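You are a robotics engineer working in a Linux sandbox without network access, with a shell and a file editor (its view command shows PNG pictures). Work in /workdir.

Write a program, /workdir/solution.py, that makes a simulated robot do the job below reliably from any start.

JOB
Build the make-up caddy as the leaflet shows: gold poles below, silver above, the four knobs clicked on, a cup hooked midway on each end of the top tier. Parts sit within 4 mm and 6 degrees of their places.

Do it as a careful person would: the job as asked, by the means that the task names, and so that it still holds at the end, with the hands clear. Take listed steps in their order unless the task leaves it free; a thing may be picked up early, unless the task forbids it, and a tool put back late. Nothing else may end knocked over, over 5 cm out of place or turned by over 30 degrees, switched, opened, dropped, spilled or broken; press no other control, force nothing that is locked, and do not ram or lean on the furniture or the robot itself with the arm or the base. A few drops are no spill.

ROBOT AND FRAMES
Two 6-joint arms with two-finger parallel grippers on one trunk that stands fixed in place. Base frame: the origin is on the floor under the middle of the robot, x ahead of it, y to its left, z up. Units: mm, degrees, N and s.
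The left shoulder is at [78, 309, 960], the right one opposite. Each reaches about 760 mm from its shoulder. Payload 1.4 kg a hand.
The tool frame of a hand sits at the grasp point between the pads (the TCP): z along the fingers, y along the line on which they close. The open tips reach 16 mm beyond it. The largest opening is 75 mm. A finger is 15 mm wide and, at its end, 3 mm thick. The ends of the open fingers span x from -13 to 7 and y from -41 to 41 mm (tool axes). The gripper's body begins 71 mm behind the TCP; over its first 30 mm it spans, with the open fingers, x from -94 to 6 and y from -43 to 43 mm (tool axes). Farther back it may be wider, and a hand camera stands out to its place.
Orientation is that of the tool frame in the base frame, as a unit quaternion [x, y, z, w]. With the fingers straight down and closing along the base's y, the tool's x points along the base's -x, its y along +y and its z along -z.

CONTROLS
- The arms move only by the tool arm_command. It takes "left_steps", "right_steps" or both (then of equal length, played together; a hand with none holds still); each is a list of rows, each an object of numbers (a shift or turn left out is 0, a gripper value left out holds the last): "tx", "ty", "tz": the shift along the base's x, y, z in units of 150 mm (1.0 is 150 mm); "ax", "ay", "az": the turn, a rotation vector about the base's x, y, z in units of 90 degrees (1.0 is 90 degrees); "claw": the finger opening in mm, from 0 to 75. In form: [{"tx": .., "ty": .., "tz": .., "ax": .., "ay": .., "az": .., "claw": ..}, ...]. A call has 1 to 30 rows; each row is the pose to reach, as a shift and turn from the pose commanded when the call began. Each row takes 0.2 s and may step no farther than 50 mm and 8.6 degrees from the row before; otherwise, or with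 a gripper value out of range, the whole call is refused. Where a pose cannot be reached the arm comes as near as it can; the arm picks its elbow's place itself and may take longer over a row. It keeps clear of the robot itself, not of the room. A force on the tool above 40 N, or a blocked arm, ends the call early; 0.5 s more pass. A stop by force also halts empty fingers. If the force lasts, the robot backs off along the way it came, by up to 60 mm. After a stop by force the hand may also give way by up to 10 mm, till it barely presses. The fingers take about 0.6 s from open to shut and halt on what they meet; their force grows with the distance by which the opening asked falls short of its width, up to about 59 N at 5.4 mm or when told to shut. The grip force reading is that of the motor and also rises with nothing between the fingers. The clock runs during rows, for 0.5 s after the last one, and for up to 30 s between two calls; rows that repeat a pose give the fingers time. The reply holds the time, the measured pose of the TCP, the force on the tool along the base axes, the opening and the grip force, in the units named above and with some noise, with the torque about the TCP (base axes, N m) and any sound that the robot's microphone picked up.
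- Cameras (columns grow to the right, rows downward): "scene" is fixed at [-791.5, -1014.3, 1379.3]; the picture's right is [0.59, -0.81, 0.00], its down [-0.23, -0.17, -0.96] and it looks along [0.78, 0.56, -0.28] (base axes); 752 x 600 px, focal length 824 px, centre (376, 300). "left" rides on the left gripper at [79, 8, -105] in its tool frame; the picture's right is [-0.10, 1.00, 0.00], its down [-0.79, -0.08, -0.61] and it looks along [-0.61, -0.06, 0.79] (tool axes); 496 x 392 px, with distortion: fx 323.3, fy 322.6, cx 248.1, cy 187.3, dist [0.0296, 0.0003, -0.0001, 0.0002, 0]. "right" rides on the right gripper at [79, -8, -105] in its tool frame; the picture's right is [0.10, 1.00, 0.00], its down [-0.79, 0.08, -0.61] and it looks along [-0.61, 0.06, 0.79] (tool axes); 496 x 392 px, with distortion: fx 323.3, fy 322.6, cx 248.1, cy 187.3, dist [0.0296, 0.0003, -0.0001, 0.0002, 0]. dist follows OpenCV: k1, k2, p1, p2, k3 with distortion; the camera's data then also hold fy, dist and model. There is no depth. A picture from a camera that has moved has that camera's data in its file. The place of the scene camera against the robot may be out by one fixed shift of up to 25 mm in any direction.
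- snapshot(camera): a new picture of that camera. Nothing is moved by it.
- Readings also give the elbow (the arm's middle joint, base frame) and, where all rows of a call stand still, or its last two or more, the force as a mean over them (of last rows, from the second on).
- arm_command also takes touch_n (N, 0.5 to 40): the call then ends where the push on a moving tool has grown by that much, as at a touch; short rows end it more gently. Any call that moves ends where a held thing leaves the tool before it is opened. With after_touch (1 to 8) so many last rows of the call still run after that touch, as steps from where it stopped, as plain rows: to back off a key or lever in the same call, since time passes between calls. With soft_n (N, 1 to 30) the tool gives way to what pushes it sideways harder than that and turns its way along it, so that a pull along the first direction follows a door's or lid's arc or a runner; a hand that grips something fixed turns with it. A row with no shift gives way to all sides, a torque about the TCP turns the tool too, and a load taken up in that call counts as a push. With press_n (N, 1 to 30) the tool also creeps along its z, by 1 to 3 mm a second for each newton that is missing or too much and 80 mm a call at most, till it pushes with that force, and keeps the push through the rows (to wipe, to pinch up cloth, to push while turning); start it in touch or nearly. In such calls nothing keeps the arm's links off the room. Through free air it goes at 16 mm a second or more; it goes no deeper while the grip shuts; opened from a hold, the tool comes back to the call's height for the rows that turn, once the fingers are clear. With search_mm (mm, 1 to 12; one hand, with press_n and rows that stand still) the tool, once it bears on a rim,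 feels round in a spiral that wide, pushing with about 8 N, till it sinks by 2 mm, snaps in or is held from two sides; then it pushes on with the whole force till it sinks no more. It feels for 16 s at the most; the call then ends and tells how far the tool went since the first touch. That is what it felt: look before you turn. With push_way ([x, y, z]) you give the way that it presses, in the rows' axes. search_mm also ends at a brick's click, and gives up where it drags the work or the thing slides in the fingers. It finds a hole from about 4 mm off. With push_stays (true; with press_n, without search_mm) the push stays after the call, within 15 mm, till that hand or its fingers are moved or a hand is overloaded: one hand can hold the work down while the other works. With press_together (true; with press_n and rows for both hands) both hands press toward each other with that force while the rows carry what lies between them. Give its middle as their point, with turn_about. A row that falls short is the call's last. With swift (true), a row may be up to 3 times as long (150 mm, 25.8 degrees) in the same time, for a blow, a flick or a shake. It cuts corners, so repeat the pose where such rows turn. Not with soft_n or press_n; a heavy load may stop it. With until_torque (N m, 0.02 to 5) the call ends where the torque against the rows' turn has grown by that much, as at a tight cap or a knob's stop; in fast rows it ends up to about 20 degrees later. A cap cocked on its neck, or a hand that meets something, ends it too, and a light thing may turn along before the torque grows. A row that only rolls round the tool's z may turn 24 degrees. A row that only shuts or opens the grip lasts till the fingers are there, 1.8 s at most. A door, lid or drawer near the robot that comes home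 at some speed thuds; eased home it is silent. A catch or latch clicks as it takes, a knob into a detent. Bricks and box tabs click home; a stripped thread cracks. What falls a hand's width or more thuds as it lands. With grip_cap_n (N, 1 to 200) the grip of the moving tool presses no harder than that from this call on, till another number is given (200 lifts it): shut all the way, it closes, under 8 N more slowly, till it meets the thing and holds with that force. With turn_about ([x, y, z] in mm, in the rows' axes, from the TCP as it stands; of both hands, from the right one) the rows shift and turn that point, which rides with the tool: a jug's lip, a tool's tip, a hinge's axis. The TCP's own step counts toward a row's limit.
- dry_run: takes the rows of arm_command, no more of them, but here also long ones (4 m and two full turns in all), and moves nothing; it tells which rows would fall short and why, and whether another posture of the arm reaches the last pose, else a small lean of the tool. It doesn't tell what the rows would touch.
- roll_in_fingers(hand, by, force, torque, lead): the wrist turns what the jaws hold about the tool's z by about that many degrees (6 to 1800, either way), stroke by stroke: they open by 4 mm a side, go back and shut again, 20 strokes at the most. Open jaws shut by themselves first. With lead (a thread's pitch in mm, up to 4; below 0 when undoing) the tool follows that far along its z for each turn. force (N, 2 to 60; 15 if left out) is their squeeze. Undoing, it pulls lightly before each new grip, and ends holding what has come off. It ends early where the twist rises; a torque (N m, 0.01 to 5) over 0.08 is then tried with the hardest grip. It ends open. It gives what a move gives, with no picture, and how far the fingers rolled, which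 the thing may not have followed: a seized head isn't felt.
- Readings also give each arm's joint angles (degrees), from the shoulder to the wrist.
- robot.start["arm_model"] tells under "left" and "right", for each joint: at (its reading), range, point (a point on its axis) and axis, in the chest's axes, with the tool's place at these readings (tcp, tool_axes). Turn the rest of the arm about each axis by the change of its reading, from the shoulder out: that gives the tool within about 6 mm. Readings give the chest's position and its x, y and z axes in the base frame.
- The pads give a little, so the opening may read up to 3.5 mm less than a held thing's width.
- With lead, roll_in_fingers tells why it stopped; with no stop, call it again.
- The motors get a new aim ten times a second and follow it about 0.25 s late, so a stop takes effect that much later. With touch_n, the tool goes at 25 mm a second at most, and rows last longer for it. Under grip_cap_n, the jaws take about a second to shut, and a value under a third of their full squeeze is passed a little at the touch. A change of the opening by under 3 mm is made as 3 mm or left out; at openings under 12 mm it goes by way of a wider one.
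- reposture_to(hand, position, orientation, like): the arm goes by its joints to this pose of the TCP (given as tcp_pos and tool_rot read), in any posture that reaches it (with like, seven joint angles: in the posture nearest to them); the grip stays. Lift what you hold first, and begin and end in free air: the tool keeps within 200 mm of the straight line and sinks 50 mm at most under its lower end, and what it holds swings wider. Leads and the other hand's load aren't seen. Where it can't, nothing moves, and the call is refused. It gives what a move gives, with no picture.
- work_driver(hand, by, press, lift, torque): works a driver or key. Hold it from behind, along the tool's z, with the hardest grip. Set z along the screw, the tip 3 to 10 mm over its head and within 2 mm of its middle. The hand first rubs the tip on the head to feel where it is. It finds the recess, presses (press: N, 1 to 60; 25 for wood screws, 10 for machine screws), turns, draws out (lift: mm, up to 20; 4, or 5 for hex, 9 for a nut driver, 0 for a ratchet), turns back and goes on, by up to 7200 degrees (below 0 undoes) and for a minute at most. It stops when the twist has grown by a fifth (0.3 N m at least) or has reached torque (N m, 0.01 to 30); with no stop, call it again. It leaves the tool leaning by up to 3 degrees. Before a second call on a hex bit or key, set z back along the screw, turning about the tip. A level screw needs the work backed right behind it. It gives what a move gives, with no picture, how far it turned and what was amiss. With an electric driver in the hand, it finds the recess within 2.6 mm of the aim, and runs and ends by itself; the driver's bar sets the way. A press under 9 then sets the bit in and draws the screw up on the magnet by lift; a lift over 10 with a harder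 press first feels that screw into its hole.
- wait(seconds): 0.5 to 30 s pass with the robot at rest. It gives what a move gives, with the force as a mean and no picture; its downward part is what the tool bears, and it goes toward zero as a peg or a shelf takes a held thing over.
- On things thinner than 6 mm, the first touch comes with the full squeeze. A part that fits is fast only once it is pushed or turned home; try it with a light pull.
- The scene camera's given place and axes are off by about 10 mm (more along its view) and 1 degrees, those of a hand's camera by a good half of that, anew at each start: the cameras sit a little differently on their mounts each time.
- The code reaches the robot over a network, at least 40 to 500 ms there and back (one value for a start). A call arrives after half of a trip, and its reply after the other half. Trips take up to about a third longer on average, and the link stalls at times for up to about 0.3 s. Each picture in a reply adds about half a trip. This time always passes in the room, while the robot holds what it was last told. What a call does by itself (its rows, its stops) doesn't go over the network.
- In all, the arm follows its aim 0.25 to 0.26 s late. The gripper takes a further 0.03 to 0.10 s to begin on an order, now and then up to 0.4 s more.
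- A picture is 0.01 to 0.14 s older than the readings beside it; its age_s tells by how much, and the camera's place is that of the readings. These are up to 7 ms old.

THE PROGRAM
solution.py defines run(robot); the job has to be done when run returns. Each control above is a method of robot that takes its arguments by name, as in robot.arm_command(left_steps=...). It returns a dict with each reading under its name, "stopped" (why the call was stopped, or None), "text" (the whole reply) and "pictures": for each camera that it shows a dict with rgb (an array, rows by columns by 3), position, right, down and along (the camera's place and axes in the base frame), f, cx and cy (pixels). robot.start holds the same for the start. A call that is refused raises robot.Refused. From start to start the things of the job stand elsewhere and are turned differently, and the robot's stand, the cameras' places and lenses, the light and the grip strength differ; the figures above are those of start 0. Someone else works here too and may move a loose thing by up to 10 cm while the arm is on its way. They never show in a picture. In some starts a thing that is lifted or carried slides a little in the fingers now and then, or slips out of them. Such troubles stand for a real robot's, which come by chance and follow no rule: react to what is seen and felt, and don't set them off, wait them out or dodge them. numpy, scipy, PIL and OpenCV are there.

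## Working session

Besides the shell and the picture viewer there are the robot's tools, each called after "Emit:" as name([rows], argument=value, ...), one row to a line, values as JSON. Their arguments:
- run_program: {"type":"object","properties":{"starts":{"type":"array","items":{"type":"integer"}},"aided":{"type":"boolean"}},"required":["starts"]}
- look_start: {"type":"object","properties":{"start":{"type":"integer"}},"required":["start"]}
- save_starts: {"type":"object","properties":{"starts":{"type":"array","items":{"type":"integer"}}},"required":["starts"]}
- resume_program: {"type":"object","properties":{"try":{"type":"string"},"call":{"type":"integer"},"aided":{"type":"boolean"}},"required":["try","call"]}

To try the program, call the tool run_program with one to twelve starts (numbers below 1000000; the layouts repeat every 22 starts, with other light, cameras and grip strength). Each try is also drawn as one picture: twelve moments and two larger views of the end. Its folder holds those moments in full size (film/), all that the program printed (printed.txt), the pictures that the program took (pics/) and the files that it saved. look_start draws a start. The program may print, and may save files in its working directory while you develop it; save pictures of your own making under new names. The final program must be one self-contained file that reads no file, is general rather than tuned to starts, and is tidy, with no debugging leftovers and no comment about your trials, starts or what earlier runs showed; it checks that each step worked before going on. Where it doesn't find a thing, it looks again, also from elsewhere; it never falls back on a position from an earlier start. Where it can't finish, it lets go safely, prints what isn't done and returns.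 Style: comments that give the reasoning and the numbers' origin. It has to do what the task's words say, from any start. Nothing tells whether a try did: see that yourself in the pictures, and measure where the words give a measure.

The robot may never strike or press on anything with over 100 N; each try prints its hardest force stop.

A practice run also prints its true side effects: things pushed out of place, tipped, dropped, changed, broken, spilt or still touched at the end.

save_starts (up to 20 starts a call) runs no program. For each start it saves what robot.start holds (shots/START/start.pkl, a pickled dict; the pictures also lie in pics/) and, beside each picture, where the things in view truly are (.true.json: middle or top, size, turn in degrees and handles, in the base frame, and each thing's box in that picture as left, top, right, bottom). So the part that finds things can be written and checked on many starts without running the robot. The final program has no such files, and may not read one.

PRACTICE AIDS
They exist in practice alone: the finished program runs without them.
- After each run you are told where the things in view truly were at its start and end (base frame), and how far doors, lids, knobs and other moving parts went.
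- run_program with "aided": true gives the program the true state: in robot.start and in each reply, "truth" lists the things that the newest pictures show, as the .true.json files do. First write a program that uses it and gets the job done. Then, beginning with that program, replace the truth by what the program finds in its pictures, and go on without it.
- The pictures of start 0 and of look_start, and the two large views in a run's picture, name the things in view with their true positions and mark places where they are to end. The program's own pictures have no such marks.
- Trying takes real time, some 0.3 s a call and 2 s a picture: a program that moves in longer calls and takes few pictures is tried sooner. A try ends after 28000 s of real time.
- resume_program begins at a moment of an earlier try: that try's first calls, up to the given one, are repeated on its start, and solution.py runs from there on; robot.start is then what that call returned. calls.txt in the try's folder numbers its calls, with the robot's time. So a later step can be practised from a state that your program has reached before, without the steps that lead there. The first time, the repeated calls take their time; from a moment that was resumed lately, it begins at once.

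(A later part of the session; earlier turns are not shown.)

```bash
cd /workdir; cat dev/src/90_job.py
```

```text
# -------------------------------------------------------------------------------------- the job

# A place in the caddy: the leaflet's step, the part's kind, which place carries it, its pose on that
# carrier, and how far it slides from first touch to home.
Place = collections.namedtuple("Place", "name step kind carrier T depth")
TRIES = 8               # for each place
TIDY_BEFORE = "base", "gold pole 1", "silver pole 1", "upper tier"      # each time, some part has made way
# How far out a cup keeps at these heights: its bottom passes well outside the tier's rim, its 6 mm slot
# comes down over the middle of the 2 mm wall, and only then does it go up against the wall.
CUP_WAY = (5, 9, 19, 25), (0, 2, 2, 9)


def caddy_places():
    """In the leaflet's order. The base will stand with its +y side away from the robot; the corners
    on that side come first, as the near poles would be in the way of the hand."""
    def corners(step, kind, carrier, z, depth):
        return [Place(f"{kind.name} {k}", step, kind, carrier, shift(*xy, z), depth) for k, xy in enumerate(CORNERS, 1)]

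    gold_pin, silver_pin = GOLD_TIP - GOLD_SHOULDER, SILVER_TIP - SILVER_SHOULDER
    cup = shift(-TRAY_X - CUP_X, 0, TIER_RIM - CUP_RIM)     # against the wall, where it hangs upright
    places = [Place("base", 1, BASE, None, np.eye(4), 0),
              *corners(2, GOLD, "base", SOCKET_FLOOR, SOCKET_TOP - SOCKET_FLOOR),
              Place("lower tier", 3, TIER, "base", shift(z=SOCKET_FLOOR + GOLD_SHOULDER), gold_pin),
              *corners(4, SILVER, "lower tier", BOSS_TOP, gold_pin - BOSS_TOP),
              Place("upper tier", 5, TIER, "lower tier", shift(z=BOSS_TOP + SILVER_SHOULDER), silver_pin),
              *corners(6, KNOB, "upper tier", BOSS_TOP, silver_pin - BOSS_TOP),
              *(Place(f"cup {k + 1}", 6, CUP, "upper tier", turn(Z, 180 * k) @ cup, CUP_RIM - LIP_END) for k in (0, 1))]
    return {place.name: place for place in places}


PLACES = caddy_places()


def pose_in_caddy(place):
    return place.T if place.carrier is None else pose_in_caddy(PLACES[place.carrier]) @ place.T


def nearest_likeness(kind, T, wanted):
    """The likeness of T that is turned most nearly like `wanted`."""
    if kind in (GOLD, SILVER, KNOB):
        M = inverse(T) @ wanted
        return T @ turn(Z, math.degrees(math.atan2(M[Y, X] - M[X, Y], M[X, X] + M[Y, Y])))
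    return max(likenesses(kind, T), key=lambda L: np.trace(L[:3, :3].T @ wanted[:3, :3]))


def miss(thing, goal):
    """The step from the goal to where the thing is."""
    return step_between(goal, nearest_likeness(thing.kind, thing.T, goal))


class Builder(Bench):
    def __init__(self, robot):
        super().__init__(robot)
        self.filled = {}                        # place name -> the part in it
        self.failures = collections.Counter()   # by place name
        self.patience, self.site = PATIENCE, None
        self.setbacks = 0                       # how often the present step has failed before
        self.picked_at = {}                     # part -> the pose from which it was last taken
        self.raked = False                      # whether a part has been drawn nearer since the last tidying

    @property
    def whim(self):
        """How much chance goes into the choices, lest a failure repeat itself."""
        return 0.02 + 0.4 * self.setbacks

    def loose(self, *kinds):
        return [part for part in self.parts if part in self.known and part not in self.filled.values()
                and (part.kind in kinds or not kinds)]

    def goal(self, place):
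        return self.site if place.carrier is None else self.filled[place.carrier].T @ place.T

    def caddy_cloud(self):
        """Points on the finished caddy."""
        site = self.base.T if self.filled else self.site
        return np.concatenate([apply(site @ pose_in_caddy(place), place.kind.skin) for place in PLACES.values()])[::2]

    def sits(self, thing, place):
        """The task allows 4 mm and 6 degrees."""
        off = miss(thing, self.goal(place))
        return norm(thing.middle - apply(self.goal(place), thing.kind.shape.middle)) < 3.5 and norm(off[3:]) < 5.5

    # ---------------------------------------------------------------------------------- handling

    def approach(self, arm, tool, height, opening):
        """Takes the hand to a height above a pose of the tool; from there it will go straight down and up."""
        self.make_room(arm, [arm.joints_for(tool)], opening)
        if not self.travel(arm, arm.joints_for(shift(z=height) @ tool), None if self.held_by(arm) else opening):
            raise Trouble(f"there is no free way for the {arm.name} arm")
        arm.opening, arm.way_up = opening, tool[Z, 3] + height

    def rise(self, arm):
        self.servo(arm, shift(z=arm.way_up - arm.T[Z, 3]) @ arm.T, 4)
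        arm.way_up = None

    def pick(self, move):
        arm, thing, grasp = move.arm, move.thing, move.grasp
        if thing.parent is arm:
            return

        def start():
            return nearest_likeness(thing.kind, thing.T, move.start) @ grasp.swing

        self.approach(arm, start() @ grasp.T, HOVER[thing.kind], grasp.opening)
        thing.loosen((1.5, 1.5, 0.2), (0.3, 0.3, 1.5))
        for height, tolerance in ((22, 2), (0, 0.9)):
            self.look([arm], thing, least=max(GONE, 0.5 - 0.1 * self.setbacks))
            note("  pick", thing.kind.name, miss(thing, move.start))
            if norm(miss(thing, move.start)[:3]) > 8:
                raise Trouble(f"the {thing.kind.name} has moved")
            self.servo(arm, shift(z=height) @ start() @ grasp.T, tolerance, 2 if height else 8)
        note("  at", step_between(arm.T, start() @ grasp.T), arm.force)
        self.suspect = thing.middle
        if norm(step_between(arm.T, start() @ grasp.T)[:3]) > 5:
            raise Trouble(f"the hand does not get down to the {thing.kind.name}")
        self.grip(arm, 0, 20 if grasp.width > 40 else 200)         # gently across the thin cup
        note("  width", arm.width, grasp.width)
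        if not max(0.8, grasp.width - 4) < arm.width < grasp.width + 3:
            raise Trouble(f"the grip missed the {thing.kind.name}")
        self.suspect, self.picked_at[thing] = None, thing.T
        held = inverse(arm.T) @ start()
        held[Y, 3] -= (held @ grasp.T)[Y, 3]                        # the jaws have centred it
        thing.put(arm, arm.T @ held, (1.5, 0.5, 1.5), (1.5, 3, 1.5), arm.T @ shift(z=8))
        down = arm.T
        self.rise(arm)
        if thing.kind not in (BASE, TIER):
            self.look([arm], thing)
        elif self.settle([self.view(arm)], [thing])[thing] < 0.4:       # better put back than dropped on the way
            arm.way_up = arm.T[Z, 3]
            self.servo(arm, down, 3)
            self.lose(thing)
            raise Trouble(f"the {thing.kind.name} hangs badly in the fingers")
        note("  held", untwist(thing.guess.T @ grasp.T), arm.width)

    def check_hold(self, move):
        """A part that has slid or swivelled in the fingers may need another plan."""
        thing, space = move.thing, self.space(without=move.thing)
        if grasp_costs(move.arm, space, thing.kind, [present_grasp(thing)], move.goal[None], slack=SLACK) == np.inf:
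            raise Trouble(f"the {thing.kind.name} has shifted in the fingers")

    def release(self, arm, parent, T, *doubt):
        self.held_by(arm).put(parent, T, *doubt)
        self.grip(arm, arm.opening)
        self.rise(arm)

    def steer(self, arm, T, ahead):
        """Moves the command by the step from the real tool to T, and on by another step."""
        step = ahead + step_between(arm.reading, arm.reading_for(T))
        arm.sent = stepped(arm.sent, step)
        self.shift_by(arm, step, 3)
        note("  push", step_between(T, arm.T), arm.T[Z, 3], arm.force, arm.reading[Z, 3] - arm.sent[Z, 3], self.heard)

    def lower(self, arm, tool, height, lowest):
        """Goes down a line in steps till the held part bears. Gives the force that it then bears with.
        Friction alone accounts for about 3 N in the force reading and 4 mm of lag."""
        arm.sent, idle = arm.reading, arm.force[Z]
        while arm.force[Z] - idle < 4.5 and arm.reading[Z, 3] - arm.sent[Z, 3] < 8 and height() > lowest:
            self.steer(arm, tool(height()), np.array([0, 0, -5, 0, 0, 0]))
        return arm.force[Z] - idle

    def ease(self, arm, T):
        """Takes the load off by sending the command back the way it came, to where the tool is at T."""
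        back = step_between(arm.sent, arm.reading_for(T))
        count = math.ceil(max(norm(back[:3]) / 8, norm(back[3:]) / 3))
        self.command(arm, [stepped(arm.sent, back * (k + 1) / count) for k in range(count)], origin=arm.sent)

    def set_down(self, move):
        arm, thing = move.arm, move.thing

        def tool(height):
            return shift(z=height) @ move.goal @ inverse(thing.guess.T)

        self.check_hold(move)
        self.approach(arm, tool(0), HOVER[thing.kind], move.grasp.opening)
        self.shake(thing, 1.5)
        seen = self.settle([self.view(arm)], [thing])[thing] > GONE
        self.check_hold(move)
        if seen:
            self.servo(arm, tool(8), 1.5)
            self.shake(thing, 0.5)
            self.settle([self.view(arm)], [thing])
        self.lower(arm, tool, lambda: miss(thing, move.goal)[Z], 0.5)
        note("  down", miss(thing, move.goal), arm.force)
        self.release(arm, self.mat, move.goal, (3, 3, 0.3), (0.5, 0.5, 8))
        self.look([arm], thing)
        note("  rests", miss(thing, move.goal))

    def rake(self, move, thing):
        """Draws a part that lies too far out toward the shoulder, with the foot of the held pole. The pole
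        leans as little as its reach allows, lest it wedge the part. Where the part ends up is seen later."""
        arm, pole, space = move.arm, move.thing, self.space(without=thing)
        inward, points = unit((shoulder(arm.side) - thing.middle) * [1, 1, 0]), apply(thing.T, thing.kind.skin)
        # The foot comes down 9 mm beyond the part, and passes 5 mm above what that lies on.
        foot = thing.middle + inward * (((points - thing.middle) @ inward).min() - POLE_RADIUS - 9)
        foot[Z] = points[:, Z].min() + 5
        stroke = np.arange(15, 91, 15)[:, None] * inward
        ahead = points[::20] + stroke[:, None]
        stroke = stroke[np.minimum.accumulate((space.distance(ahead, 0.0) > 5) & (space.height(ahead) > -3)).all(1)]
        lean, spin = grid(range(0, 26, 5), range(0, 360, 10))
        poses = shift(*foot) @ turn(Z, math.degrees(math.atan2(inward[Y], inward[X]))) @ turn(Y, lean) @ turn(Z, spin)
        costs = lean / 6 + sum(grasp_costs(arm, space, pole.kind, [present_grasp(pole)], shift(*step) @ poses)[:, 0]
                               for step in (np.zeros(3), *stroke[-1:]))
        note("  rake", thing.middle, len(stroke), costs.min(), lean[costs.argmin()], spin[costs.argmin()])
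        if costs.min() == np.inf or len(stroke) < 2:
            return
        start, believed = poses[costs.argmin()], thing.middle
        self.approach(arm, start @ inverse(pole.guess.T), HOVER[pole.kind], move.grasp.opening)
        self.shake(pole, 1.5)
        thing.loosen((1.5, 1.5, 0.2), (0.3, 0.3, 1.5))
        self.look([arm], pole, thing)
        if norm(thing.middle - believed) > 12:
            raise Trouble(f"the {thing.kind.name} has moved")
        tool = shift(*thing.middle - believed) @ start @ inverse(pole.guess.T)
        self.lose(thing)
        self.raked = True
        for step in (np.zeros(3), *stroke):
            if not self.servo(arm, shift(*step) @ tool, 2, 3):
                break
            note("  stroke", step_between(shift(*step) @ tool, arm.T), arm.force)
        self.rise(arm)

    def watch(self, move, place, stay):
        """Sends the free hand to where it sees the joint from the side, clear of the worker's way down.
        `stay` is what it is worth to spare it the journey."""
        worker, watcher, tool = move.arm, self.other(move.arm), move.goal @ inverse(move.thing.guess.T)
        # A press sends the command some 45 mm beyond the tool, and the robot keeps the arms apart there, too.
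        way = worker.joints_for(shift(z=[0, HOVER[place.kind], -45 if place.kind is KNOB else -15]) @ tool)
        big = place.kind is TIER
        target = apply(move.goal, [[0, 0, 15 if big else place.depth + (25 if place.kind is CUP else 4)]])
        space = self.space().plus(*(arm_cloud(worker, q, move.grasp.opening, self.load(worker)) for q in way))
        q, cameras = viewpoints(watcher, space, target, (230, 330) if big else (150, 320), (-5, 50))
        q, cameras = np.r_[q, [watcher.q]], np.r_[cameras, [watcher.T @ watcher.mount.T]]
        seen = apply(inverse(cameras), target)[:, 0]
        toward, own = cameras[:, :3, 3] - target, (tool @ worker.mount.T)[:3, 3] - target[0]
        crossing = abs(cross(unit(toward * [1, 1, 0]), unit(own * [1, 1, 0]))[:, Z])
        free = line_of_sight(self.space().plus(arm_cloud(worker, way[0], worker.width)), cameras, target, 16)[:, 0]
        shown = watcher.lens.shows(watcher.lens.pixels(seen), seen[:, Z]) & (abs(unit(seen)[:, X]) < 0.3)
        crowded = self.space(around=worker).clearance(watcher, q, 75) < 15      # the worker would have to make room
        merit = (crossing - norm(toward) / 300 - abs(unit(toward)[:, Z] - 0.5) - norm((q - watcher.q) * SWING) / 4000
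                 + 2 * free + 3 * shown - 0.4 * crowded + RANDOM.uniform(0, self.whim / 3, len(q)))
        merit[-1] += stay - 9 * (space.clearance(watcher, watcher.q, watcher.width) < 15)
        note("  watch", merit.max() - 5, len(q), toward[merit.argmax()], crowded[merit.argmax()])
        for k in np.argsort(-merit)[:3]:
            if k == len(q) - 1 or self.travel(watcher, q[k], 75, polite=worker.way_up is None):
                break

    def look_at_joint(self, move, place):
        """One camera cannot tell depth, so the watcher goes elsewhere if it makes out too little."""
        watcher = self.other(move.arm)
        for again in range(3):
            if again:
                self.watch(move, place, -2)
            self.look(self.arms, move.thing, self.filled[place.carrier])
            theirs = [s for s in self.seen if s.view.chain[-1] is watcher.mount]
            on_part = math.prod(agreement(theirs, move.thing))      # how many points lie on edges
            on_caddy = math.prod(agreement(theirs, *self.riders(self.base)))
            note("    watched", on_part, on_caddy)
            if (on_part > 6 and on_caddy > 15) or self.setbacks >= TRIES / 2:
                return
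        raise Trouble(f"the {watcher.name} hand finds no view of the {place.kind.name}")

    def push_home(self, arm, place, tool, height):
        """Lowers the held part till it bears, and presses a knob on till it snaps. Gives whether that
        worked. Under load the soft wrist would drag the light caddy sideways, so each step also steers
< truncated lines 265-323 >
... in the way
                self.find_way(both[1], self.homes[both[1]])
            aside = 1.2 * attempt * unit(RANDOM.normal(size=2))     # in case the pictures mislead
        else:
            raise Trouble(f"the {thing.kind.name} does not go home")
        self.release(arm, carrier, goal(), 1.5, 2.5)
        self.shake(self.base, 1)
        if place.kind is KNOB and self.snapped():       # pulling at it now would lift the tier
            self.seat(thing, place)
        self.look(both, thing)
        note("  seated", miss(thing, goal()), self.heard)
        if not thing.seated:
            if place.kind is KNOB or not self.sits(thing, place):
                raise Trouble(f"the {thing.kind.name} does not sit right")
            self.seat(thing, place)

    def seat(self, thing, place):
        """The fits hold a part more exactly than a picture can tell; only a cup has play."""
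        carrier = self.filled[place.carrier]
        thing.put(carrier, *((thing.T, 1, 1.5) if place.kind is CUP else (self.goal(place), 0.4, 0.4)))
        thing.seated, self.filled[place.name] = True, thing

    # ---------------------------------------------------------------------------------- planning

    def resting_spots(self, thing, space, count=90):
        """Free places on the mat, the roomiest of many random ones. A tier may hang over the edge."""
        kind, rest = thing.kind, resting_poses(thing.kind)[thing.kind in (GOLD, SILVER)]
        x, y, yaw = (RANDOM.uniform(-limit, limit, 2000) for limit in (MAT_X, MAT_Y, 180))
        spots = self.mat.T @ shift(x, y) @ turn(Z, yaw) @ rest
        spots = spots[spots[:, X, 3] < 580 + kind.shape.radius]
        points = apply(spots, kind.skin[::len(kind.skin) // 100])
        spare = 35 if kind is TIER else -3
        on_mat = (abs(apply(inverse(self.mat.T), points)[..., :2]) < [MAT_X + spare, MAT_Y + spare]).all((1, 2))
        room = space.distance(points[on_mat], 15.0).min(1) + 15
        for tray in self.known:         # a flat part could lie inside a tray without being near its skin
            if tray.kind in (BASE, TIER) and tray is not thing:
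                room[box_distance(spots[on_mat, :3, 3], tray.T, (TRAY_X, TRAY_Y, 50)) < 0] = 0
        order = np.argsort(-np.minimum(room, 25 if kind is TIER else 40), kind="stable")    # more room is of no use
        return spots[on_mat][order[:min(count, (room > 12).sum())]]

    def stopover(self, thing, goal):
        """The best move that puts a thing down somewhere, to be taken anew."""
        space = self.space(without=thing)
        later = space if thing is self.base else space.plus(self.caddy_cloud())
        spots = self.resting_spots(thing, later)
        if not len(spots):
            return Move(np.inf, thing, None, None, None, None)
        move = detour(self.arms, ways_to_hold(self.arms, thing, space, self.whim, True), thing, goal, spots, space,
                      later if thing.kind in (KNOB, CUP) else space)
        return last_resort(thing, spots, space) if move.cost == np.inf and thing.parent in self.arms else move

    def put_aside(self, move):
        note(" detour", move.cost, move.arm and move.arm.name, move.arm and move.goal[:3, 3])
        if move.cost == np.inf:
            raise Trouble(f"no grasp brings the {move.thing.kind.name} to its place")
        self.pick(move)
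        self.set_down(move)

    def fetch(self, things, goal, afresh):
        """Picks up the handiest of the things in a grasp that reaches the goal, if need be after stopovers.
        One that is in a hand already goes first; `afresh` has it put down and taken anew."""
        for thing in things:
            if thing.parent in self.arms:
                things = [thing]
                if afresh:
                    self.put_aside(self.stopover(thing, goal))
        for _ in range(4):
            moves = []
            for thing in things:
                space = self.space(without=thing)
                moves.append(direct_move(ways_to_hold(self.arms, thing, space, self.whim), thing, goal, space))
            move = min(moves, key=lambda m: (m.cost, norm(m.thing.middle - goal[:3, 3])))
            note(" direct", [m.cost for m in moves], move.arm.name)
            stop = self.stopover(move.thing, goal) if move.cost > 6 else move      # 6: within mm of a limit
            if move.cost < stop.cost + 1:
                self.pick(move)
                return move
            self.put_aside(stop)
            things = [move.thing]
        raise Trouble(f"no grasp brings the {things[0].kind.name} to its place")

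    def choose_site(self):
        """Where the caddy is to stand: across the robot's front, near enough for both arms, its feet
        on the mat, clear of poles, pegs and tiers, and with few small parts to clear away."""
        x, y = grid(np.arange(-100, 100, 5), np.arange(-60, 61, 5))
        sites = self.mat.T @ shift(x, y) @ turn(Z, -90)
        costs = abs(sites[:, X, 3] - 430) / 40 + abs(sites[:, Y, 3]) / 40
        feet = np.array([[x, y, 4] for x, y in CORNERS])
        for thing in self.known[1:]:
            points = apply(inverse(sites), apply(thing.T, thing.kind.skin[::len(thing.kind.skin) // 40 + 1]))
            if thing.kind is PEG:
                costs += 20 * (norm(points[:, :, None] - feet).min((1, 2)) < 14)
            elif thing is not self.base and thing.parent not in self.arms:
                gap = norm(np.maximum(abs(points[..., :2]) - [TRAY_X, TRAY_Y], 0)).min(1)
                costs += 0.4 * (gap < 40) if thing.kind in (KNOB, CUP) else 20 * (gap < 8) + np.exp(-gap / 15)
        self.site = sites[costs.argmin()]
        note("site", self.site[:3, 3], costs.min())

    def too_far(self, thing):
        """Whether a part lies so far out that even on a bare table a hand would be at its very limits."""
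        if min(norm((thing.middle - shoulder(side))[:2]) for side in SIDES.values()) < 650:
            return False
        ways = ways_to_hold(self.arms, thing, Space(self.mat.T, [], self.floor), makeshift=True)
        return min(costs.min() for _, _, costs, _, _ in ways) > 5

    def tidy(self):
        """Takes away the small parts that lie on the site, and those that the caddy would put out of reach."""
        caddy = self.caddy_cloud()
        for thing in sorted(self.loose(CUP, KNOB), key=lambda thing: thing.parent not in self.arms):
            ways = ways_to_hold(self.arms, thing, self.space(without=thing).plus(caddy))
            cost = min(costs.min() for _, _, costs, _, _ in ways)
            gap = box_distance(thing.middle, self.site, (TRAY_X, TRAY_Y, 50)) - thing.kind.shape.radius
            under = not self.filled and gap < 15
            note("prepare", thing.kind.name, thing.middle, under, cost)
            if under or cost > 4 or thing.parent in self.arms:
                goals = [self.site @ pose_in_caddy(place) for place in PLACES.values() if place.kind is thing.kind]
                move = self.stopover(thing, min(goals, key=lambda T: norm(T[:3, 3] - thing.middle)))
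                if under or move.cost < np.inf:
                    self.put_aside(move)

    def fill(self, place):
        note("==", place.name)
        if not self.loose(place.kind):
            self.search(None)
        if not self.loose(place.kind):
            raise Trouble(f"no {place.kind.name} is to be found", PATIENCE / 6)
        if not any(thing.parent in self.arms for thing in self.loose(place.kind)):
            if place.kind is BASE:
                self.choose_site()
            if (place.name in TIDY_BEFORE or self.raked) and self.setbacks < TRIES / 2:
                self.tidy()
                self.raked = False
        # Under the press a knob slides in the pads and the wrist gives, so the fingers need room below.
        goal = self.goal(place) @ shift(z=-2.5 * (place.kind is KNOB))
        move = self.fetch(self.loose(place.kind), goal, self.setbacks % 3 == 2)
        if place.kind in (GOLD, SILVER) and not self.setbacks:
            for thing in filter(self.too_far, self.loose(KNOB, CUP)):
                self.rake(move, thing)
        if place.kind is not BASE:
            return self.insert(move, place)
        self.set_down(move)
        off = miss(self.base, self.site)
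        if norm(off[:3]) > 12 or norm(off[3:5]) > 2:
            raise Trouble("the base does not stand right")
        self.base.put(self.mat, nearest_likeness(BASE, self.base.T, self.site), (1, 1, 0.3), (0.2, 0.2, 0.5))
        self.filled[place.name] = self.base

    # -------------------------------------------------------------------------- checks and rescue

    def refind_caddy(self, views, area):
        """A caddy that has been shifted is found again by its topmost tray."""
        tray = [thing for thing in self.filled.values() if thing.kind in (BASE, TIER)][-1]
        if self.settle(views, [tray])[tray] < 0.45:
            rest = [thing for thing in self.known if not thing.rides_on(self.base)]
            for T in itertools.islice(self.find(tray.kind, views, area, tray.T[Z, 3], 2, rest), 1):
                x, y, _, _, _, yaw = step_between(tray.T, nearest_likeness(tray.kind, T, tray.T))
                moved = stepped(self.base.T, np.array([x, y, 0, 0, 0, yaw]))
                self.base.put(self.mat, moved, (3, 3, 0.5), (0.3, 0.3, 2))
                if len(self.filled) == 1:
                    self.filled.clear()

    def review(self, views, things):
        """Makes sure of the things. A part of the last step that sits badly becomes loose again, and a
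        loose one that the pictures leave in doubt becomes missing. Gives the merits."""
        top = max((PLACES[name].step for name in self.filled), default=0)
        for thing in things:
            thing.loosen(*((1, 1.5) if thing.seated else (0.5, 0.5)))
        places, merits = {thing: PLACES[name] for name, thing in self.filled.items()}, self.settle(views, things)
        for thing, merit in merits.items():
            place = places.get(thing)
            note("  review", thing.kind.name, merit, place and miss(thing, self.goal(place)))
            if place and place.step == top and (merit < GONE or place.kind is CUP and not self.sits(thing, place)):
                thing.seated, place = False, None
                del self.filled[places[thing].name]
            if not place and (merit < 0.49 or thing.kind is CUP):       # a cup fits fairly well any way round
                self.lose(thing)
        return merits

    def search(self, around):
        """Looks round a place where something was amiss, and all over the table if parts are still missing."""
        count, area = len(self.belief.guesses), self.ground(20, around, 170)
        things = [thing for thing in self.parts if thing in self.known and thing.parent not in self.arms
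                  and (around is None or norm((thing.middle - around)[:2]) < 130 + thing.kind.shape.radius)]
        spots = np.concatenate([self.ground(35, around, 170)] + [thing.middle + 15 * BALL[:2] for thing in things])
        views = self.tour(spots, 12 if around is None else 6, (260, 420))
        if self.filled and self.base in things:
            self.refind_caddy(views, area)
        merits = self.review(views, things)
        for thing in self.missing():        # it may have dropped back where it came from, or into a place
            poses = [self.goal(place) for place in PLACES.values() if place.kind is thing.kind
                     and place.carrier in self.filled and place.name not in self.filled]
            for T in poses + [thing.T, self.picked_at.get(thing, thing.T)]:
                merit, T = best_match(views, thing.kind, [T], self.known, spread(3, 4))
                if merit > 0.5 and thing not in self.known:
                    self.found(thing, T, views)
        self.find_missing(views, area)
        # Where nothing better has turned up, a doubtful pose is kept after all.
        self.known += [thing for thing in self.missing() if merits.get(thing, 0) > GONE + 0.1]
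        self.belief.forget_from(count)
        self.suspect = None
        if self.missing() and around is not None:
            self.search(None)

    def recover(self):
        """After trouble: the hands come up, and what is in doubt is looked at."""
        for arm in self.arms:
            if arm.way_up is not None:
                if not self.held_by(arm):
                    self.grip(arm, arm.opening)
                self.rise(arm)
        if self.suspect is not None:
            self.search(self.suspect)

    def inspect(self):
        """Looks at the caddy from all round."""
        count, things = len(self.belief.guesses), list(self.filled.values())
        spots = np.concatenate([thing.middle + 10 * BALL[:2] for thing in things if thing.kind not in (BASE, TIER)])
        self.shake(self.base, 1)
        self.review(self.tour(spots, 4, (230, 330)), things)
        self.belief.forget_from(count)

    def next_place(self):
        """The first open place of the leaflet's current step that has not been given up."""
        places = [place for place in PLACES.values() if place.name not in self.filled]
        places = [place for place in places if place.step == places[0].step and self.failures[place.name] < TRIES]
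        return places[0] if places and self.patience > 0 else None

    def attempt(self, name, action):
        self.setbacks = self.failures[name]
        try:
            self.recover()
            action()
        except (Trouble, self.robot.Refused, ValueError, cv2.error) as trouble:     # the last two: unusable pictures
            print(f"{name}: {trouble}")
            note("TROUBLE", name, trouble)
            self.failures[name] += 1
            self.patience -= getattr(trouble, "weight", 1)

    def build(self):
        while self.floor > self.mat.T[Z, 3] and self.patience > 0:
            self.attempt("survey", self.survey)
        for _ in range(3):
            while place := self.next_place():
                self.attempt(place.name, lambda: self.next_place() is place and self.fill(place))
            if len(self.filled) > 1 and self.patience > 0:
                self.attempt("inspection", self.inspect)
            if not self.next_place():
                break

    def finish(self):
        """Puts down what a hand still holds and takes the hands clear."""
        for arm, _ in itertools.product(self.arms, range(3)):
            self.suspect = None
            if thing := self.held_by(arm):
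                self.attempt("letting go", lambda: self.put_aside(self.stopover(thing, thing.T)))
        for arm in self.arms:
            self.suspect = None
            self.attempt("leaving", lambda: self.travel(arm, self.homes[arm]))


def run(robot):
    builder = Builder(robot)
    builder.build()
    builder.finish()
    undone = [name for name in PLACES if name not in builder.filled]
    print("Not done: " + ", ".join(undone) if undone else "The caddy is built.")
```

```bash
cd /workdir; sed -n 262,326p dev/src/90_job.py
```

```text
    def push_home(self, arm, place, tool, height):
        """Lowers the held part till it bears, and presses a knob on till it snaps. Gives whether that
        worked. Under load the soft wrist would drag the light caddy sideways, so each step also steers
        back onto the line, and in the end the command goes back the way it came."""
        self.heard = ""
        newtons = self.lower(arm, tool, height, -6)
        home, bearing = -6 < height() < max(3.5, place.depth / 3), height() + FLEX * newtons
        if home and place.kind is KNOB:
            for newtons in [5] + [3] * 10:              # it takes about 14 N; the task names 30 at the most
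                if not self.snapped() and arm.force[Z] < 30 and height() > -30 * FLEX - 4:
                    self.steer(arm, tool(height()), arm.lead_for(newtons))
            home, bearing = self.snapped(), bearing - 1.5
        self.ease(arm, tool(bearing))
        note("  eased", miss(self.held_by(arm), self.goal(place)), arm.force, home, self.heard)
        return home

    def snapped(self):
        return max(self.heard.rfind("snap"), self.heard.rfind("click")) > self.heard.rfind("pop")

    def line_up(self, move, place, tool, goal):
        """Steers the held part to 3 mm short of its first touch. Gives whether it met nothing on the way."""
        for gap in (12, 3, 3, 3):
            if not self.servo(move.arm, tool(place.depth + gap), 0.8 if gap < 5 else 2):
                return False
            self.shake(move.thing, 0.4)
            believed = miss(move.thing, goal())
            self.look_at_joint(move, place)
            note("  gap", gap, miss(move.thing, goal()), miss(move.thing, goal()) - believed)
            if gap < 5 and norm(miss(move.thing, goal()) - believed) < 1:
                break
        return self.servo(move.arm, tool(place.depth + 3), 0.8, 6)

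    def insert(self, move, place):
        arm, thing, carrier = move.arm, move.thing, self.filled[place.carrier]
        both, aside, hover = [arm, self.other(arm)], np.zeros(2), max(HOVER[thing.kind], place.depth + 18)

        def goal():
            return nearest_likeness(place.kind, self.goal(place), move.goal)

        def height():
            return miss(thing, goal())[Z]

        def tool(z):
            out = np.interp(z, *CUP_WAY) if place.kind is CUP else 0
            return shift(*aside * (z > place.depth - 4), z) @ goal() @ shift(-out) @ inverse(thing.guess.T)

        self.check_hold(move)
        self.watch(move, place, 0.1)
        self.shake(self.base, 1)
        self.look(both[1:], carrier)
        self.approach(arm, shift(z=-hover) @ tool(hover), hover, move.grasp.opening)
        for attempt in range(4):
            self.shake(thing, 1.5 + attempt)
            self.look(both, thing, carrier)
            self.check_hold(move)
            note("  hover", untwist(thing.guess.T @ move.grasp.T))
            if self.line_up(move, place, tool, goal) and self.push_home(arm, place, tool, height):
                break
            note("  missed", miss(thing, goal()), arm.force)
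            self.servo(arm, shift(z=max(place.depth + 14 - height(), 12)) @ arm.T, 3)
            self.shake(self.base, 1)
            if norm(arm.force) > BUMP:      # up here it can only be the watcher that is in the way
                self.find_way(both[1], self.homes[both[1]])
            aside = 1.2 * attempt * unit(RANDOM.normal(size=2))     # in case the pictures mislead
        else:
```

```bash
cd /workdir; cat dev/src/80_bench.py
```

```text
# ------------------------------------------------------------------------- moving and looking

TABLE_AREA = (-230, 300), (-490, 490)       # where loose parts can lie within reach, in the mat's frame
GONE, DOUBTFUL = 0.22, 0.6                  # a part in its believed place gives a merit of 0.4 to 1
# The soft arm pushes with about 1 N for each mm that it is sent too far, so it sinks by short steps
# and stops at a force that friction alone (up to 4 N) does not give.
SINK, BUMP = 12.0, 7.5
PATIENCE = 42                               # so many plain failures are borne in all


class Trouble(Exception):
    """A step did not work out; the message says how. A grave one uses up more of the patience."""

    def __init__(self, message, weight=1):
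        super().__init__(message)
        self.weight = weight


def rows_for(arm, poses, claw=None, origin=None):
    """The argument of arm_command or dry_run that leads from the origin through the poses."""
    steps = [step_between(arm.reading if origin is None else origin, T) / [150, 150, 150, 90, 90, 90] for T in poses]
    grip = {} if claw is None else {"claw": float(claw)}
    return {arm.name + "_steps": [dict(zip(("tx", "ty", "tz", "ax", "ay", "az"), s.tolist()), **grip) for s in steps]}


def note(*words):
    print(*words)


class Bench:
    """The robot and all that is known about the table: it moves the arms and looks."""

    def __init__(self, robot):
        self.robot, self.belief, self.heard = robot, Belief(), ""
        self.arms = [Arm(self.belief, name) for name in SIDES]
        self.read(robot.start)
        self.homes = {arm: backward(arm.side, shift(270, 430 * arm.side, 1010) @ pointing(20 * arm.side, 0))
                      for arm in self.arms}
        self.mat = self.new(MAT, None, shift(500, 0, MAT_TOP))
        upright = spread((0.5, 0.5, 0.2), (0.4, 0.4, 0))
        self.parts = [self.new(kind, self.mat, shift(ROW_X, side * y), upright)
                      for kind, side in ((GOLD, 1), (SILVER, -1)) for y in ROW_YS]
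        fittings = [self.new(HOLDER, self.mat, shift(ROW_X, y)) for y in ROW_YS]
        fittings += [self.new(PEG, self.mat, shift(ROW_X, y)) for y in PEG_YS]
        self.known = [self.mat, *fittings, *self.parts]
        self.base = self.new(BASE, self.mat, np.eye(4))
        self.parts.append(self.base)
        self.parts += [self.new(kind, self.mat, np.eye(4)) for kind in [TIER] * 2 + [CUP] * 2 + [KNOB] * 4]
        self.floor = MAT_TOP + GOLD_TIP + 15        # until the table has been seen, the arms stay above all parts
        self.seen = []                              # the sightings of the last look
        self.suspect = None                         # a place at which things were not as believed

    def new(self, kind, parent, T, covariance=np.zeros((6, 6))):
        return Thing(self.belief, kind, parent, T, covariance)

    def other(self, arm):
        return self.arms[arm is self.arms[0]]

    def held_by(self, arm):
        return next((thing for thing in self.known if thing.parent is arm), None)

    def free_arms(self):
        return [arm for arm in self.arms if not self.held_by(arm)]

    def missing(self):
        return [part for part in self.parts if part not in self.known]

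    def lose(self, thing):
        self.suspect = thing.middle
        thing.put(self.mat, thing.T, 0, 0)
        self.known.remove(thing)

    def space(self, without=None, around=None):
        """The things that stand, and the arm `around` as it is now."""
        clouds = [apply(thing.T, thing.kind.skin) for thing in self.known[1:]
                  if thing is not without and thing.parent not in self.arms]
        if around:
            clouds.append(arm_cloud(around, around.q, around.width, self.load(around)))
        return Space(self.mat.T, clouds, self.floor)

    def load(self, arm):
        """Some 400 points on what the arm holds, in the tool frame. They are scattered as far as the soft
        wrist swings them on the way, by some 6 degrees."""
        if thing := self.held_by(arm):
            points = apply(thing.guess.T, thing.kind.skin[::len(thing.kind.skin) // 400 + 1])
            return points + 0.11 * norm(points)[:, None] * np.resize(BALL, points.shape)
        return None

    # ------------------------------------------------------------------------------------ moving

    def read(self, reply):
        self.heard += str(reply.get("heard", ""))
        for arm in self.arms:
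            turned = Rotation.from_quat(reply[arm.name + "_tool_rot"]).as_matrix()
            arm.read(pose(turned, arm.bias + reply[arm.name + "_tcp_pos"]))
            arm.width, arm.force = max(reply[arm.name + "_gripper_width"], 0), np.array(reply[arm.name + "_ft_force"])

    def command(self, arm, poses, claw=None, origin=None, **options):
        """Plays rows through these read poses. They count from the reading, so the lead that the
        command has over the soft arm is kept."""
        reply = self.robot.arm_command(**rows_for(arm, poses, claw, origin), **options)
        self.read(reply)
        thing = self.held_by(arm)
        if thing and (arm.width < 0.8 or "left the tool" in reply["text"]):     # the thinnest wall reads 1.9 mm
            self.lose(thing)
            raise Trouble(f"the {thing.kind.name} slipped out of the {arm.name} hand")
        if reply["stopped"]:
            self.suspect = arm.T[:3, 3]
            raise Trouble(f"the {arm.name} arm was stopped: {reply['stopped']}", PATIENCE / 3)
        if "would meet" in reply["text"]:
            raise Trouble(f"the {arm.name} arm was held back from the robot itself")

    def grip(self, arm, opening, force=200):
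        self.command(arm, [arm.reading] * 3, opening, grip_cap_n=force)

    def make_room(self, arm, postures, width):
        """Sends the other arm home if it is in the way of these postures."""
        other = self.other(arm)
        space = Space(self.mat.T, [arm_cloud(other, other.q, other.width, self.load(other))])
        if space.tree_distance(*ball_centres(arm, np.array(postures), width, self.load(arm))).min() < 13:
            self.find_way(other, self.homes[other])

    def travel(self, arm, goal, claw=None, polite=True):
        """Takes the arm to these joint angles on a free way, and gives whether it got there. If asked
        politely, the other arm makes room. As a last try the arm goes by way of its home."""
        other = self.other(arm)
        if claw is not None and claw < arm.width - 3:
            self.grip(arm, claw)
        if polite:
            self.make_room(arm, [goal], max(arm.width, claw or 0))
        there = self.find_way(arm, goal) or any(self.find_way(each, self.homes[each]) and self.find_way(arm, goal)
                                                for each in ([other, arm] if polite else [arm]))
        if there and claw is not None and claw > arm.width + 3:
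            self.grip(arm, claw)
        return there

    def find_way(self, arm, goal):
        """Plans a way and plays it in rows of at most 40 mm and 7 degrees, shorter ones toward its ends
        and corners. Gives whether the arm got there."""
        path, poses = find_path(arm, self.space(around=self.other(arm)), goal, self.load(arm)), [arm.reading]
        if path is None:
            return False
        for a, b in itertools.pairwise(path):
            q = straight(a, b, 10)
            steps = np.array([step_between(A, B) for A, B in itertools.pairwise(forward(arm.side, q))])
            effort = np.r_[0, np.cumsum(np.maximum(norm(steps[:, :3]) / 40, norm(steps[:, 3:]) / 7))]
            count = math.ceil(effort[-1] + 1.2)
            speeds = np.minimum(np.minimum(np.arange(count), np.arange(count)[::-1]) + 0.4, 1)
            shares = np.interp(np.cumsum(speeds) / speeds.sum() * effort[-1], effort, np.linspace(0, 1, len(q)))
            poses += list(forward(arm.side, a + shares[:, None] * (b - a)))
        for k in range(0, len(poses) - 1, 30):
            # An arm that is held back would leave the planned way, so the robot is asked first.
            leg = poses[k + 1:k + 31]
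            if "would meet" in self.robot.dry_run(**rows_for(arm, leg, origin=poses[k]))["text"]:
                note("  dry run says no")
                return False
            self.command(arm, leg, origin=poses[k])
            if norm(step_between(arm.reading, leg[-1]) * [1, 1, 1, 3, 3, 3]) > 30:
                note("  fell short", step_between(arm.reading, leg[-1]))
                return False
        return True

    def shift_by(self, arm, step, speed):
        """Moves the command straight by a step, so many mm a row."""
        count = min(30, math.ceil(max(norm(step[:3]) / speed, norm(step[3:]) / 4, 1)))
        self.command(arm, [stepped(arm.reading, step * (k + 1) / count) for k in range(count)])

    def servo(self, arm, T, tolerance, tries=2):
        """Brings the real tool straight to T, and gives whether it met nothing. The soft arm misses, so it
        is sent on by what is left. Far out it sticks and then jumps by some mm, so later steps are cut
        down and the tolerance widens."""
        sinks = max(0, math.floor((arm.T[Z, 3] - T[Z, 3] + SINK / 2) / SINK))
        for k in range(-sinks, tries):
            left, step = step_between(arm.T, T), step_between(arm.reading, arm.reading_for(T))
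            near = max(norm(left[:3]), norm(left[3:])) < tolerance * max(1, 0.6 * (k - 1))
            if not near and (norm(arm.force) < BUMP or step[Z] > 3):
                step *= np.interp(k, (1, 3), (1, 0.5))
                step[Z] = max(step[Z], np.clip(step[Z] + 5, -SINK, -SINK / 2))      # the last steps are the shortest
                self.shift_by(arm, step, 12 if step[Z] > 3 else 6)
        return norm(arm.force) < BUMP

    # ----------------------------------------------------------------------------------- looking

    def picture(self, arm):
        reply = self.robot.snapshot(camera=arm.name)
        picture, self.heard = reply["pictures"][arm.name], self.heard + str(reply.get("heard", ""))
        camera = pose(np.transpose([picture["right"], picture["down"], picture["along"]]), picture["position"])
        tool = camera @ inverse(camera_mount(arm.side))
        arm.bias += 0.3 * np.clip(step_between(arm.reading, tool)[:3], -1.5, 1.5)
        arm.read(tool)
        return picture

    def view(self, arm, own_slop=False):
        """A new view. One that is to outlast the arm's next move needs a slop of its own."""
        picture = self.picture(arm)
        slop = Guess(self.belief, np.eye(4), SLOP) if own_slop else arm.slop
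        blocks = arm.blocks() + self.other(arm).blocks() + [apply(DECK[0], box(*np.outer(DECK[1], (-1, 1))))]
        return View(picture, arm.balance, arm.links() + [slop, arm.mount], blocks)

    def fit(self, views, *options):
        return fit(self.belief, views, self.known, [thing for thing in self.known if thing.kind is not PEG], *options)

    def merit(self, views, thing):
        """From 0 to 1, how well the last look bears out a thing's pose. If little of it shows, it tends to a half."""
        share, count = agreement(self.seen, thing)
        colour = colour_agreement(views, thing, [other for other in self.known if other is not thing])
        note("      merit", thing.kind.name, share, count, colour)
        return (share * min(1, colour / 0.5) * count + 5) / (count + 10)

    def riders(self, mover):
        return [thing for thing in self.known if thing.rides_on(mover)]

    def shake(self, mover, mm):
        """Allows that a thing has slid between the pads, or been nudged on what carries it, by about so much."""
        if mover.parent in self.arms:
            mover.loosen((mm, 0.3 * mm, mm), (0.4 * mm, 1.3 * mm, 0.4 * mm), mover.parent.T)
        else:
            loose = 0.05 if len(self.riders(mover)) > 1 else 0.4        # the caddy stands on its four feet
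            mover.loosen((mm, mm, loose * mm), np.array([loose, loose, min(80 / mover.kind.shape.radius, 3)]) * mm)

    def slips(self, mover):
        """Motions by which a thing may have gone astray, and their sizes: in the plane of the pads or of the
        table, and farther along its own axes. The first is no motion."""
        held, radius = mover.parent in self.arms, mover.kind.shape.radius
        plane = mover.parent.T @ shift(z=8) @ turn(X, 90) if held else shift(*mover.middle)
        x, y = grid(*[np.linspace(-1, 1, 41) * (14 if held else 22)] * 2)
        u, v, angle = RANDOM.normal(size=(3, 600)) * [[6], [6], [min(600 / radius, 30)]] * RANDOM.uniform(size=(3, 600))
        motions = [shift()[None], plane @ np.r_[shift(x, y), shift(u, v) @ turn(Z, angle)] @ inverse(plane)]
        for axis in mover.T[:3, :3].T:      # only a part in a joint can also sit too high
            if abs(axis @ plane[:3, Z]) < 0.3 or mover.parent in self.parts:
                motions.append(shift(*np.outer(axis, np.arange(-1, 1, 0.01) * max(radius, 25))))
        motions, corners = np.concatenate(motions), apply(mover.T, mover.kind.skin[::len(mover.kind.skin) // 8])
        return motions, norm(apply(motions, corners) - corners).mean(1)

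    def reconsider(self, mover, views, prior):
        """The fit follows the nearest edges, which are the wrong ones after a slip or a nudge. So the
        edges vote on many motions, and the winner is fitted too. It stays if it explains clearly more."""
        riders, (motions, sizes) = self.riders(mover), self.slips(mover)
        share, count = agreement(self.seen, *riders)
        # A long jump needs more proof, and so does a held part that only its own hand's camera sees.
        margins = (3 + 0.03 * count) * (1 + np.minimum(sizes, 12) / 6)
        margins *= 2 if mover.parent in self.arms and len(views) == 1 else 1
        votes = sum(s.votes(motions) for s in self.seen if s.thing in riders) - margins
        if not count or (share > DOUBTFUL and votes.max() < votes[0] + margins[0]):
            return
        best, fitted = votes.argmax(), self.belief.saved()
        mover.guess.T, self.belief.P = inverse(mover.parent.T) @ motions[best] @ mover.T, prior[1].copy()
        self.shake(mover, max(sizes[best], 2 if share > DOUBTFUL else 3))
        widened, seen = self.belief.P.copy(), self.fit(views, 12, prior[0])
        (new_share, new_count), rest = agreement(seen, *riders), set(self.known) - set(riders)
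        (rest_share, rest_count), new_rest_share = agreement(self.seen, *rest), agreement(seen, *rest)[0]
        gain = (new_share - share) * min(count, new_count) + min(0, (new_rest_share - rest_share) * rest_count + 3)
        note("    refit" if gain > margins[best] else "    kept", mover.kind.name, share, count, new_share, new_count, sizes[best], gain)
        if gain > margins[best]:
            self.seen, prior[1][:] = seen, widened
        else:
            self.belief.restore(fitted)

    def settle(self, views, things):
        """Fits all known things to the views, and makes sure of those given. Gives their merits."""
        prior = self.belief.saved()
        self.seen = self.fit(views)
        for mover in dict.fromkeys(thing.root() for thing in things):
            self.reconsider(mover, views, prior)
        return {thing: self.merit(views, thing) for thing in things}

    def look(self, arms, *things, least=GONE):
        """Takes a picture with each of the arms and makes sure of the things."""
        merits = self.settle([self.view(arm) for arm in arms], things)
        note("    look", [(thing.kind.name, merit) for thing, merit in merits.items()])
        for thing, merit in merits.items():
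            if merit < least:
                self.suspect = thing.middle
                raise Trouble(f"the {thing.kind.name} is not where it was")

    def calibrate(self, arm):
        """The camera sits up to 17 mm from its given place. Its own fingers, dark against the wall, show where.
        Edges behind them mislead, so the fit starts from several places, and if need be the hand turns away."""
        results, offsets = [], np.r_[np.zeros((1, 3)), 7 * np.eye(3), -7 * np.eye(3)]
        for x, y, heading, tilt in ((450, 430, 20, 38), (380, 500, 50, 38), (420, 460, 35, 10)):
            self.travel(arm, backward(arm.side, shift(x, y * arm.side, 1000) @ pointing(heading * arm.side, tilt)))
            pictures = {}
            for opening in (20, 75):
                self.grip(arm, opening)
                pictures[arm.width] = picture = self.picture(arm)
            if not results:
                arm.balance = white_balance([picture])
            results += [fit_fingers(arm, pictures, offset) for offset in offsets]
            share, mount, covariance = max(results, key=lambda result: result[0])
            note("fingers", arm.name, [r[0] for r in results], step_between(camera_mount(arm.side), mount))
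            if share > 0.78:        # a right fit gives 0.8 to 1, a wrong one less
                break
        arm.mount.reset(mount, covariance)
        arm.lens = View(picture, arm.balance, [arm.mount], [c for link, c in arm_blocks(arm.side, 75) if link == 6])

    def tour(self, spots, count, distances, earlier=()):
        """Takes so many views that between them show the spots as often and as variously as may be."""
        def shown(arm, cameras):
            seen = apply(inverse(cameras), spots)
            visible = arm.lens.shows(arm.lens.pixels(seen), seen[..., Z])
            toward = cameras[:, None, :3, 3] - spots
            visible &= toward[..., Z] * (spots[:, X] - DECK_EDGE) > -toward[..., X] * (DECK_TOP - spots[:, Z])
            return visible * np.minimum(1, 350 / norm(toward)) ** 2 * (unit(toward)[..., Z] > 0.35), unit(toward)

        space, options, chosen = self.space(), [], []
        for arm in self.free_arms():
            q, cameras = viewpoints(arm, space, spots, distances, (-25, 35), 300)
            worth, toward = shown(arm, cameras)
            if len(spots) < 40:
                worth = worth * line_of_sight(space, cameras, spots, 45)
            options += [[arm, *option] for option in zip(q, worth, toward)]
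        taken = [tuple(a[0] for a in shown(self.arms[0], view.T[None])) for view in earlier]
        for _ in range(min(count, len(options))):
            for worth, toward in taken:
                for option in options:      # a spot that has been seen is worth less, most so from the same side
                    option[2] = option[2] * (1 - worth * (0.3 + 0.6 * np.maximum((option[3] * toward).sum(1), 0) ** 8))
            arm, q, *last = options.pop(max(range(len(options)), key=lambda k: options[k][2].sum()))
            chosen.append((arm, q))
            taken = [last]
        views = []
        while chosen:
            arm, q = chosen.pop(min(range(len(chosen)), key=lambda k: norm((chosen[k][1] - chosen[k][0].q) * SWING)
                                    + 1e4 * (chosen[k][0] is not chosen[0][0])))
            if self.travel(arm, q, 75):
                views.append(self.view(arm, own_slop=True))
        return views

    def ground(self, spacing, around=None, radius=0):
        """Points a little above the mat's level: all over the table, or just around a place."""
        points = apply(self.mat.T, np.stack(grid(*(np.arange(*ends, spacing) for ends in TABLE_AREA), [10]), -1))
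        return points if around is None else points[norm(points[:, :2] - around[:2]) < radius]

    def survey(self):
        """Finds the mat, the arms' errors and the loose parts."""
        for arm in self.arms:
            self.calibrate(arm)
        count, views = len(self.belief.guesses), []
        for arm, (x, y, heading) in itertools.product(self.arms, ((300, 330, -5), (280, 150, -25))):
            self.travel(arm, backward(arm.side, shift(x, y * arm.side, 1020) @ pointing(heading * arm.side, 0)))
            views.append(self.view(arm, own_slop=True))
        if rough_mat(views) is None:
            views += self.tour(self.ground(35), 8, (280, 450), views)
        if (rough := rough_mat(views)) is None:
            raise Trouble("the mat is not to be seen", PATIENCE / 2)
        self.mat.guess.reset(rough, spread((25, 25, 1), (0.05, 0.05, 3)))
        views += self.tour(self.ground(35), 12, (280, 450), views)
        prior = self.belief.P.copy()
        fit(self.belief, views, self.known, [self.mat], 60)
        self.belief.P = prior       # the same pictures are used again, with the poles to sharpen the fit
        seen = self.fit(views, 12)
        note("mat", untwist(self.mat.T), agreement(seen, self.mat), [arm.offsets for arm in self.arms])
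        self.floor = MAT_TOP + HOOK_TOP + 10        # the poles are known now, and the rest is lower than this
        self.find_missing(views, self.ground(20))
        self.belief.forget_from(count)
        self.floor = self.mat.T[Z, 3] - MAT_THICKNESS

    def find(self, kind, views, area, floor, tries, known):
        """Yields the poses of parts of one kind that rest on a floor. Doubtful places get a closer look."""
        xs, ys = ((area[:, axis].min(), area[:, axis].max()) for axis in (X, Y))
        loose = spread(4, (5, 5, 4 if kind in (BASE, TIER) else 20))
        least = 0.3 if kind.colour else 0.5         # edges alone match by chance more easily than with a colour
        for poses in itertools.islice(rough_poses(views, kind, xs, ys, floor, known), tries):
            merit, T = best_match(views, kind, poses, known, loose)
            note("find", kind.name, merit, T[:3, 3])
            if least / 2 < merit < 0.6:
                middle, near = apply(poses[0], kind.shape.middle), 170 + 1.2 * kind.shape.radius
                closer = self.tour(middle + kind.shape.radius * BALL[:12] * [1, 1, 0], 3, (near, near + 70))
                views += closer
                self.fit(closer, 8)
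                merit, T = max((merit, T), best_match(views, kind, poses + [T], known, loose), key=lambda r: r[0])
                note("  closer", merit, T[:3, 3])
            if merit > least:
                yield T

    def found(self, thing, T, views):
        thing.put(self.mat, T, 3, 4)
        self.known.append(thing)
        fit(self.belief, views, self.known, [thing], 6)

    def find_missing(self, views, area):
        """Seeks the missing parts on the table, and then in the trays."""
        for kind in (BASE, TIER, CUP, KNOB, GOLD, SILVER):
            floors = [(area, self.mat.T[Z, 3] - 2)]
            floors += [(apply(tray.T, tray.kind.shape.points), tray.T[Z, 3] + (17.5 if tray.kind is BASE else 2))
                       for tray in self.known if tray.kind in (BASE, TIER) and kind not in (BASE, TIER)]
            for points, floor in floors:
                missing = [part for part in self.missing() if part.kind is kind]
                for thing, T in zip(missing, self.find(kind, views, points, floor, len(missing) + 4, self.known)):
                    self.found(thing, T, views)
```

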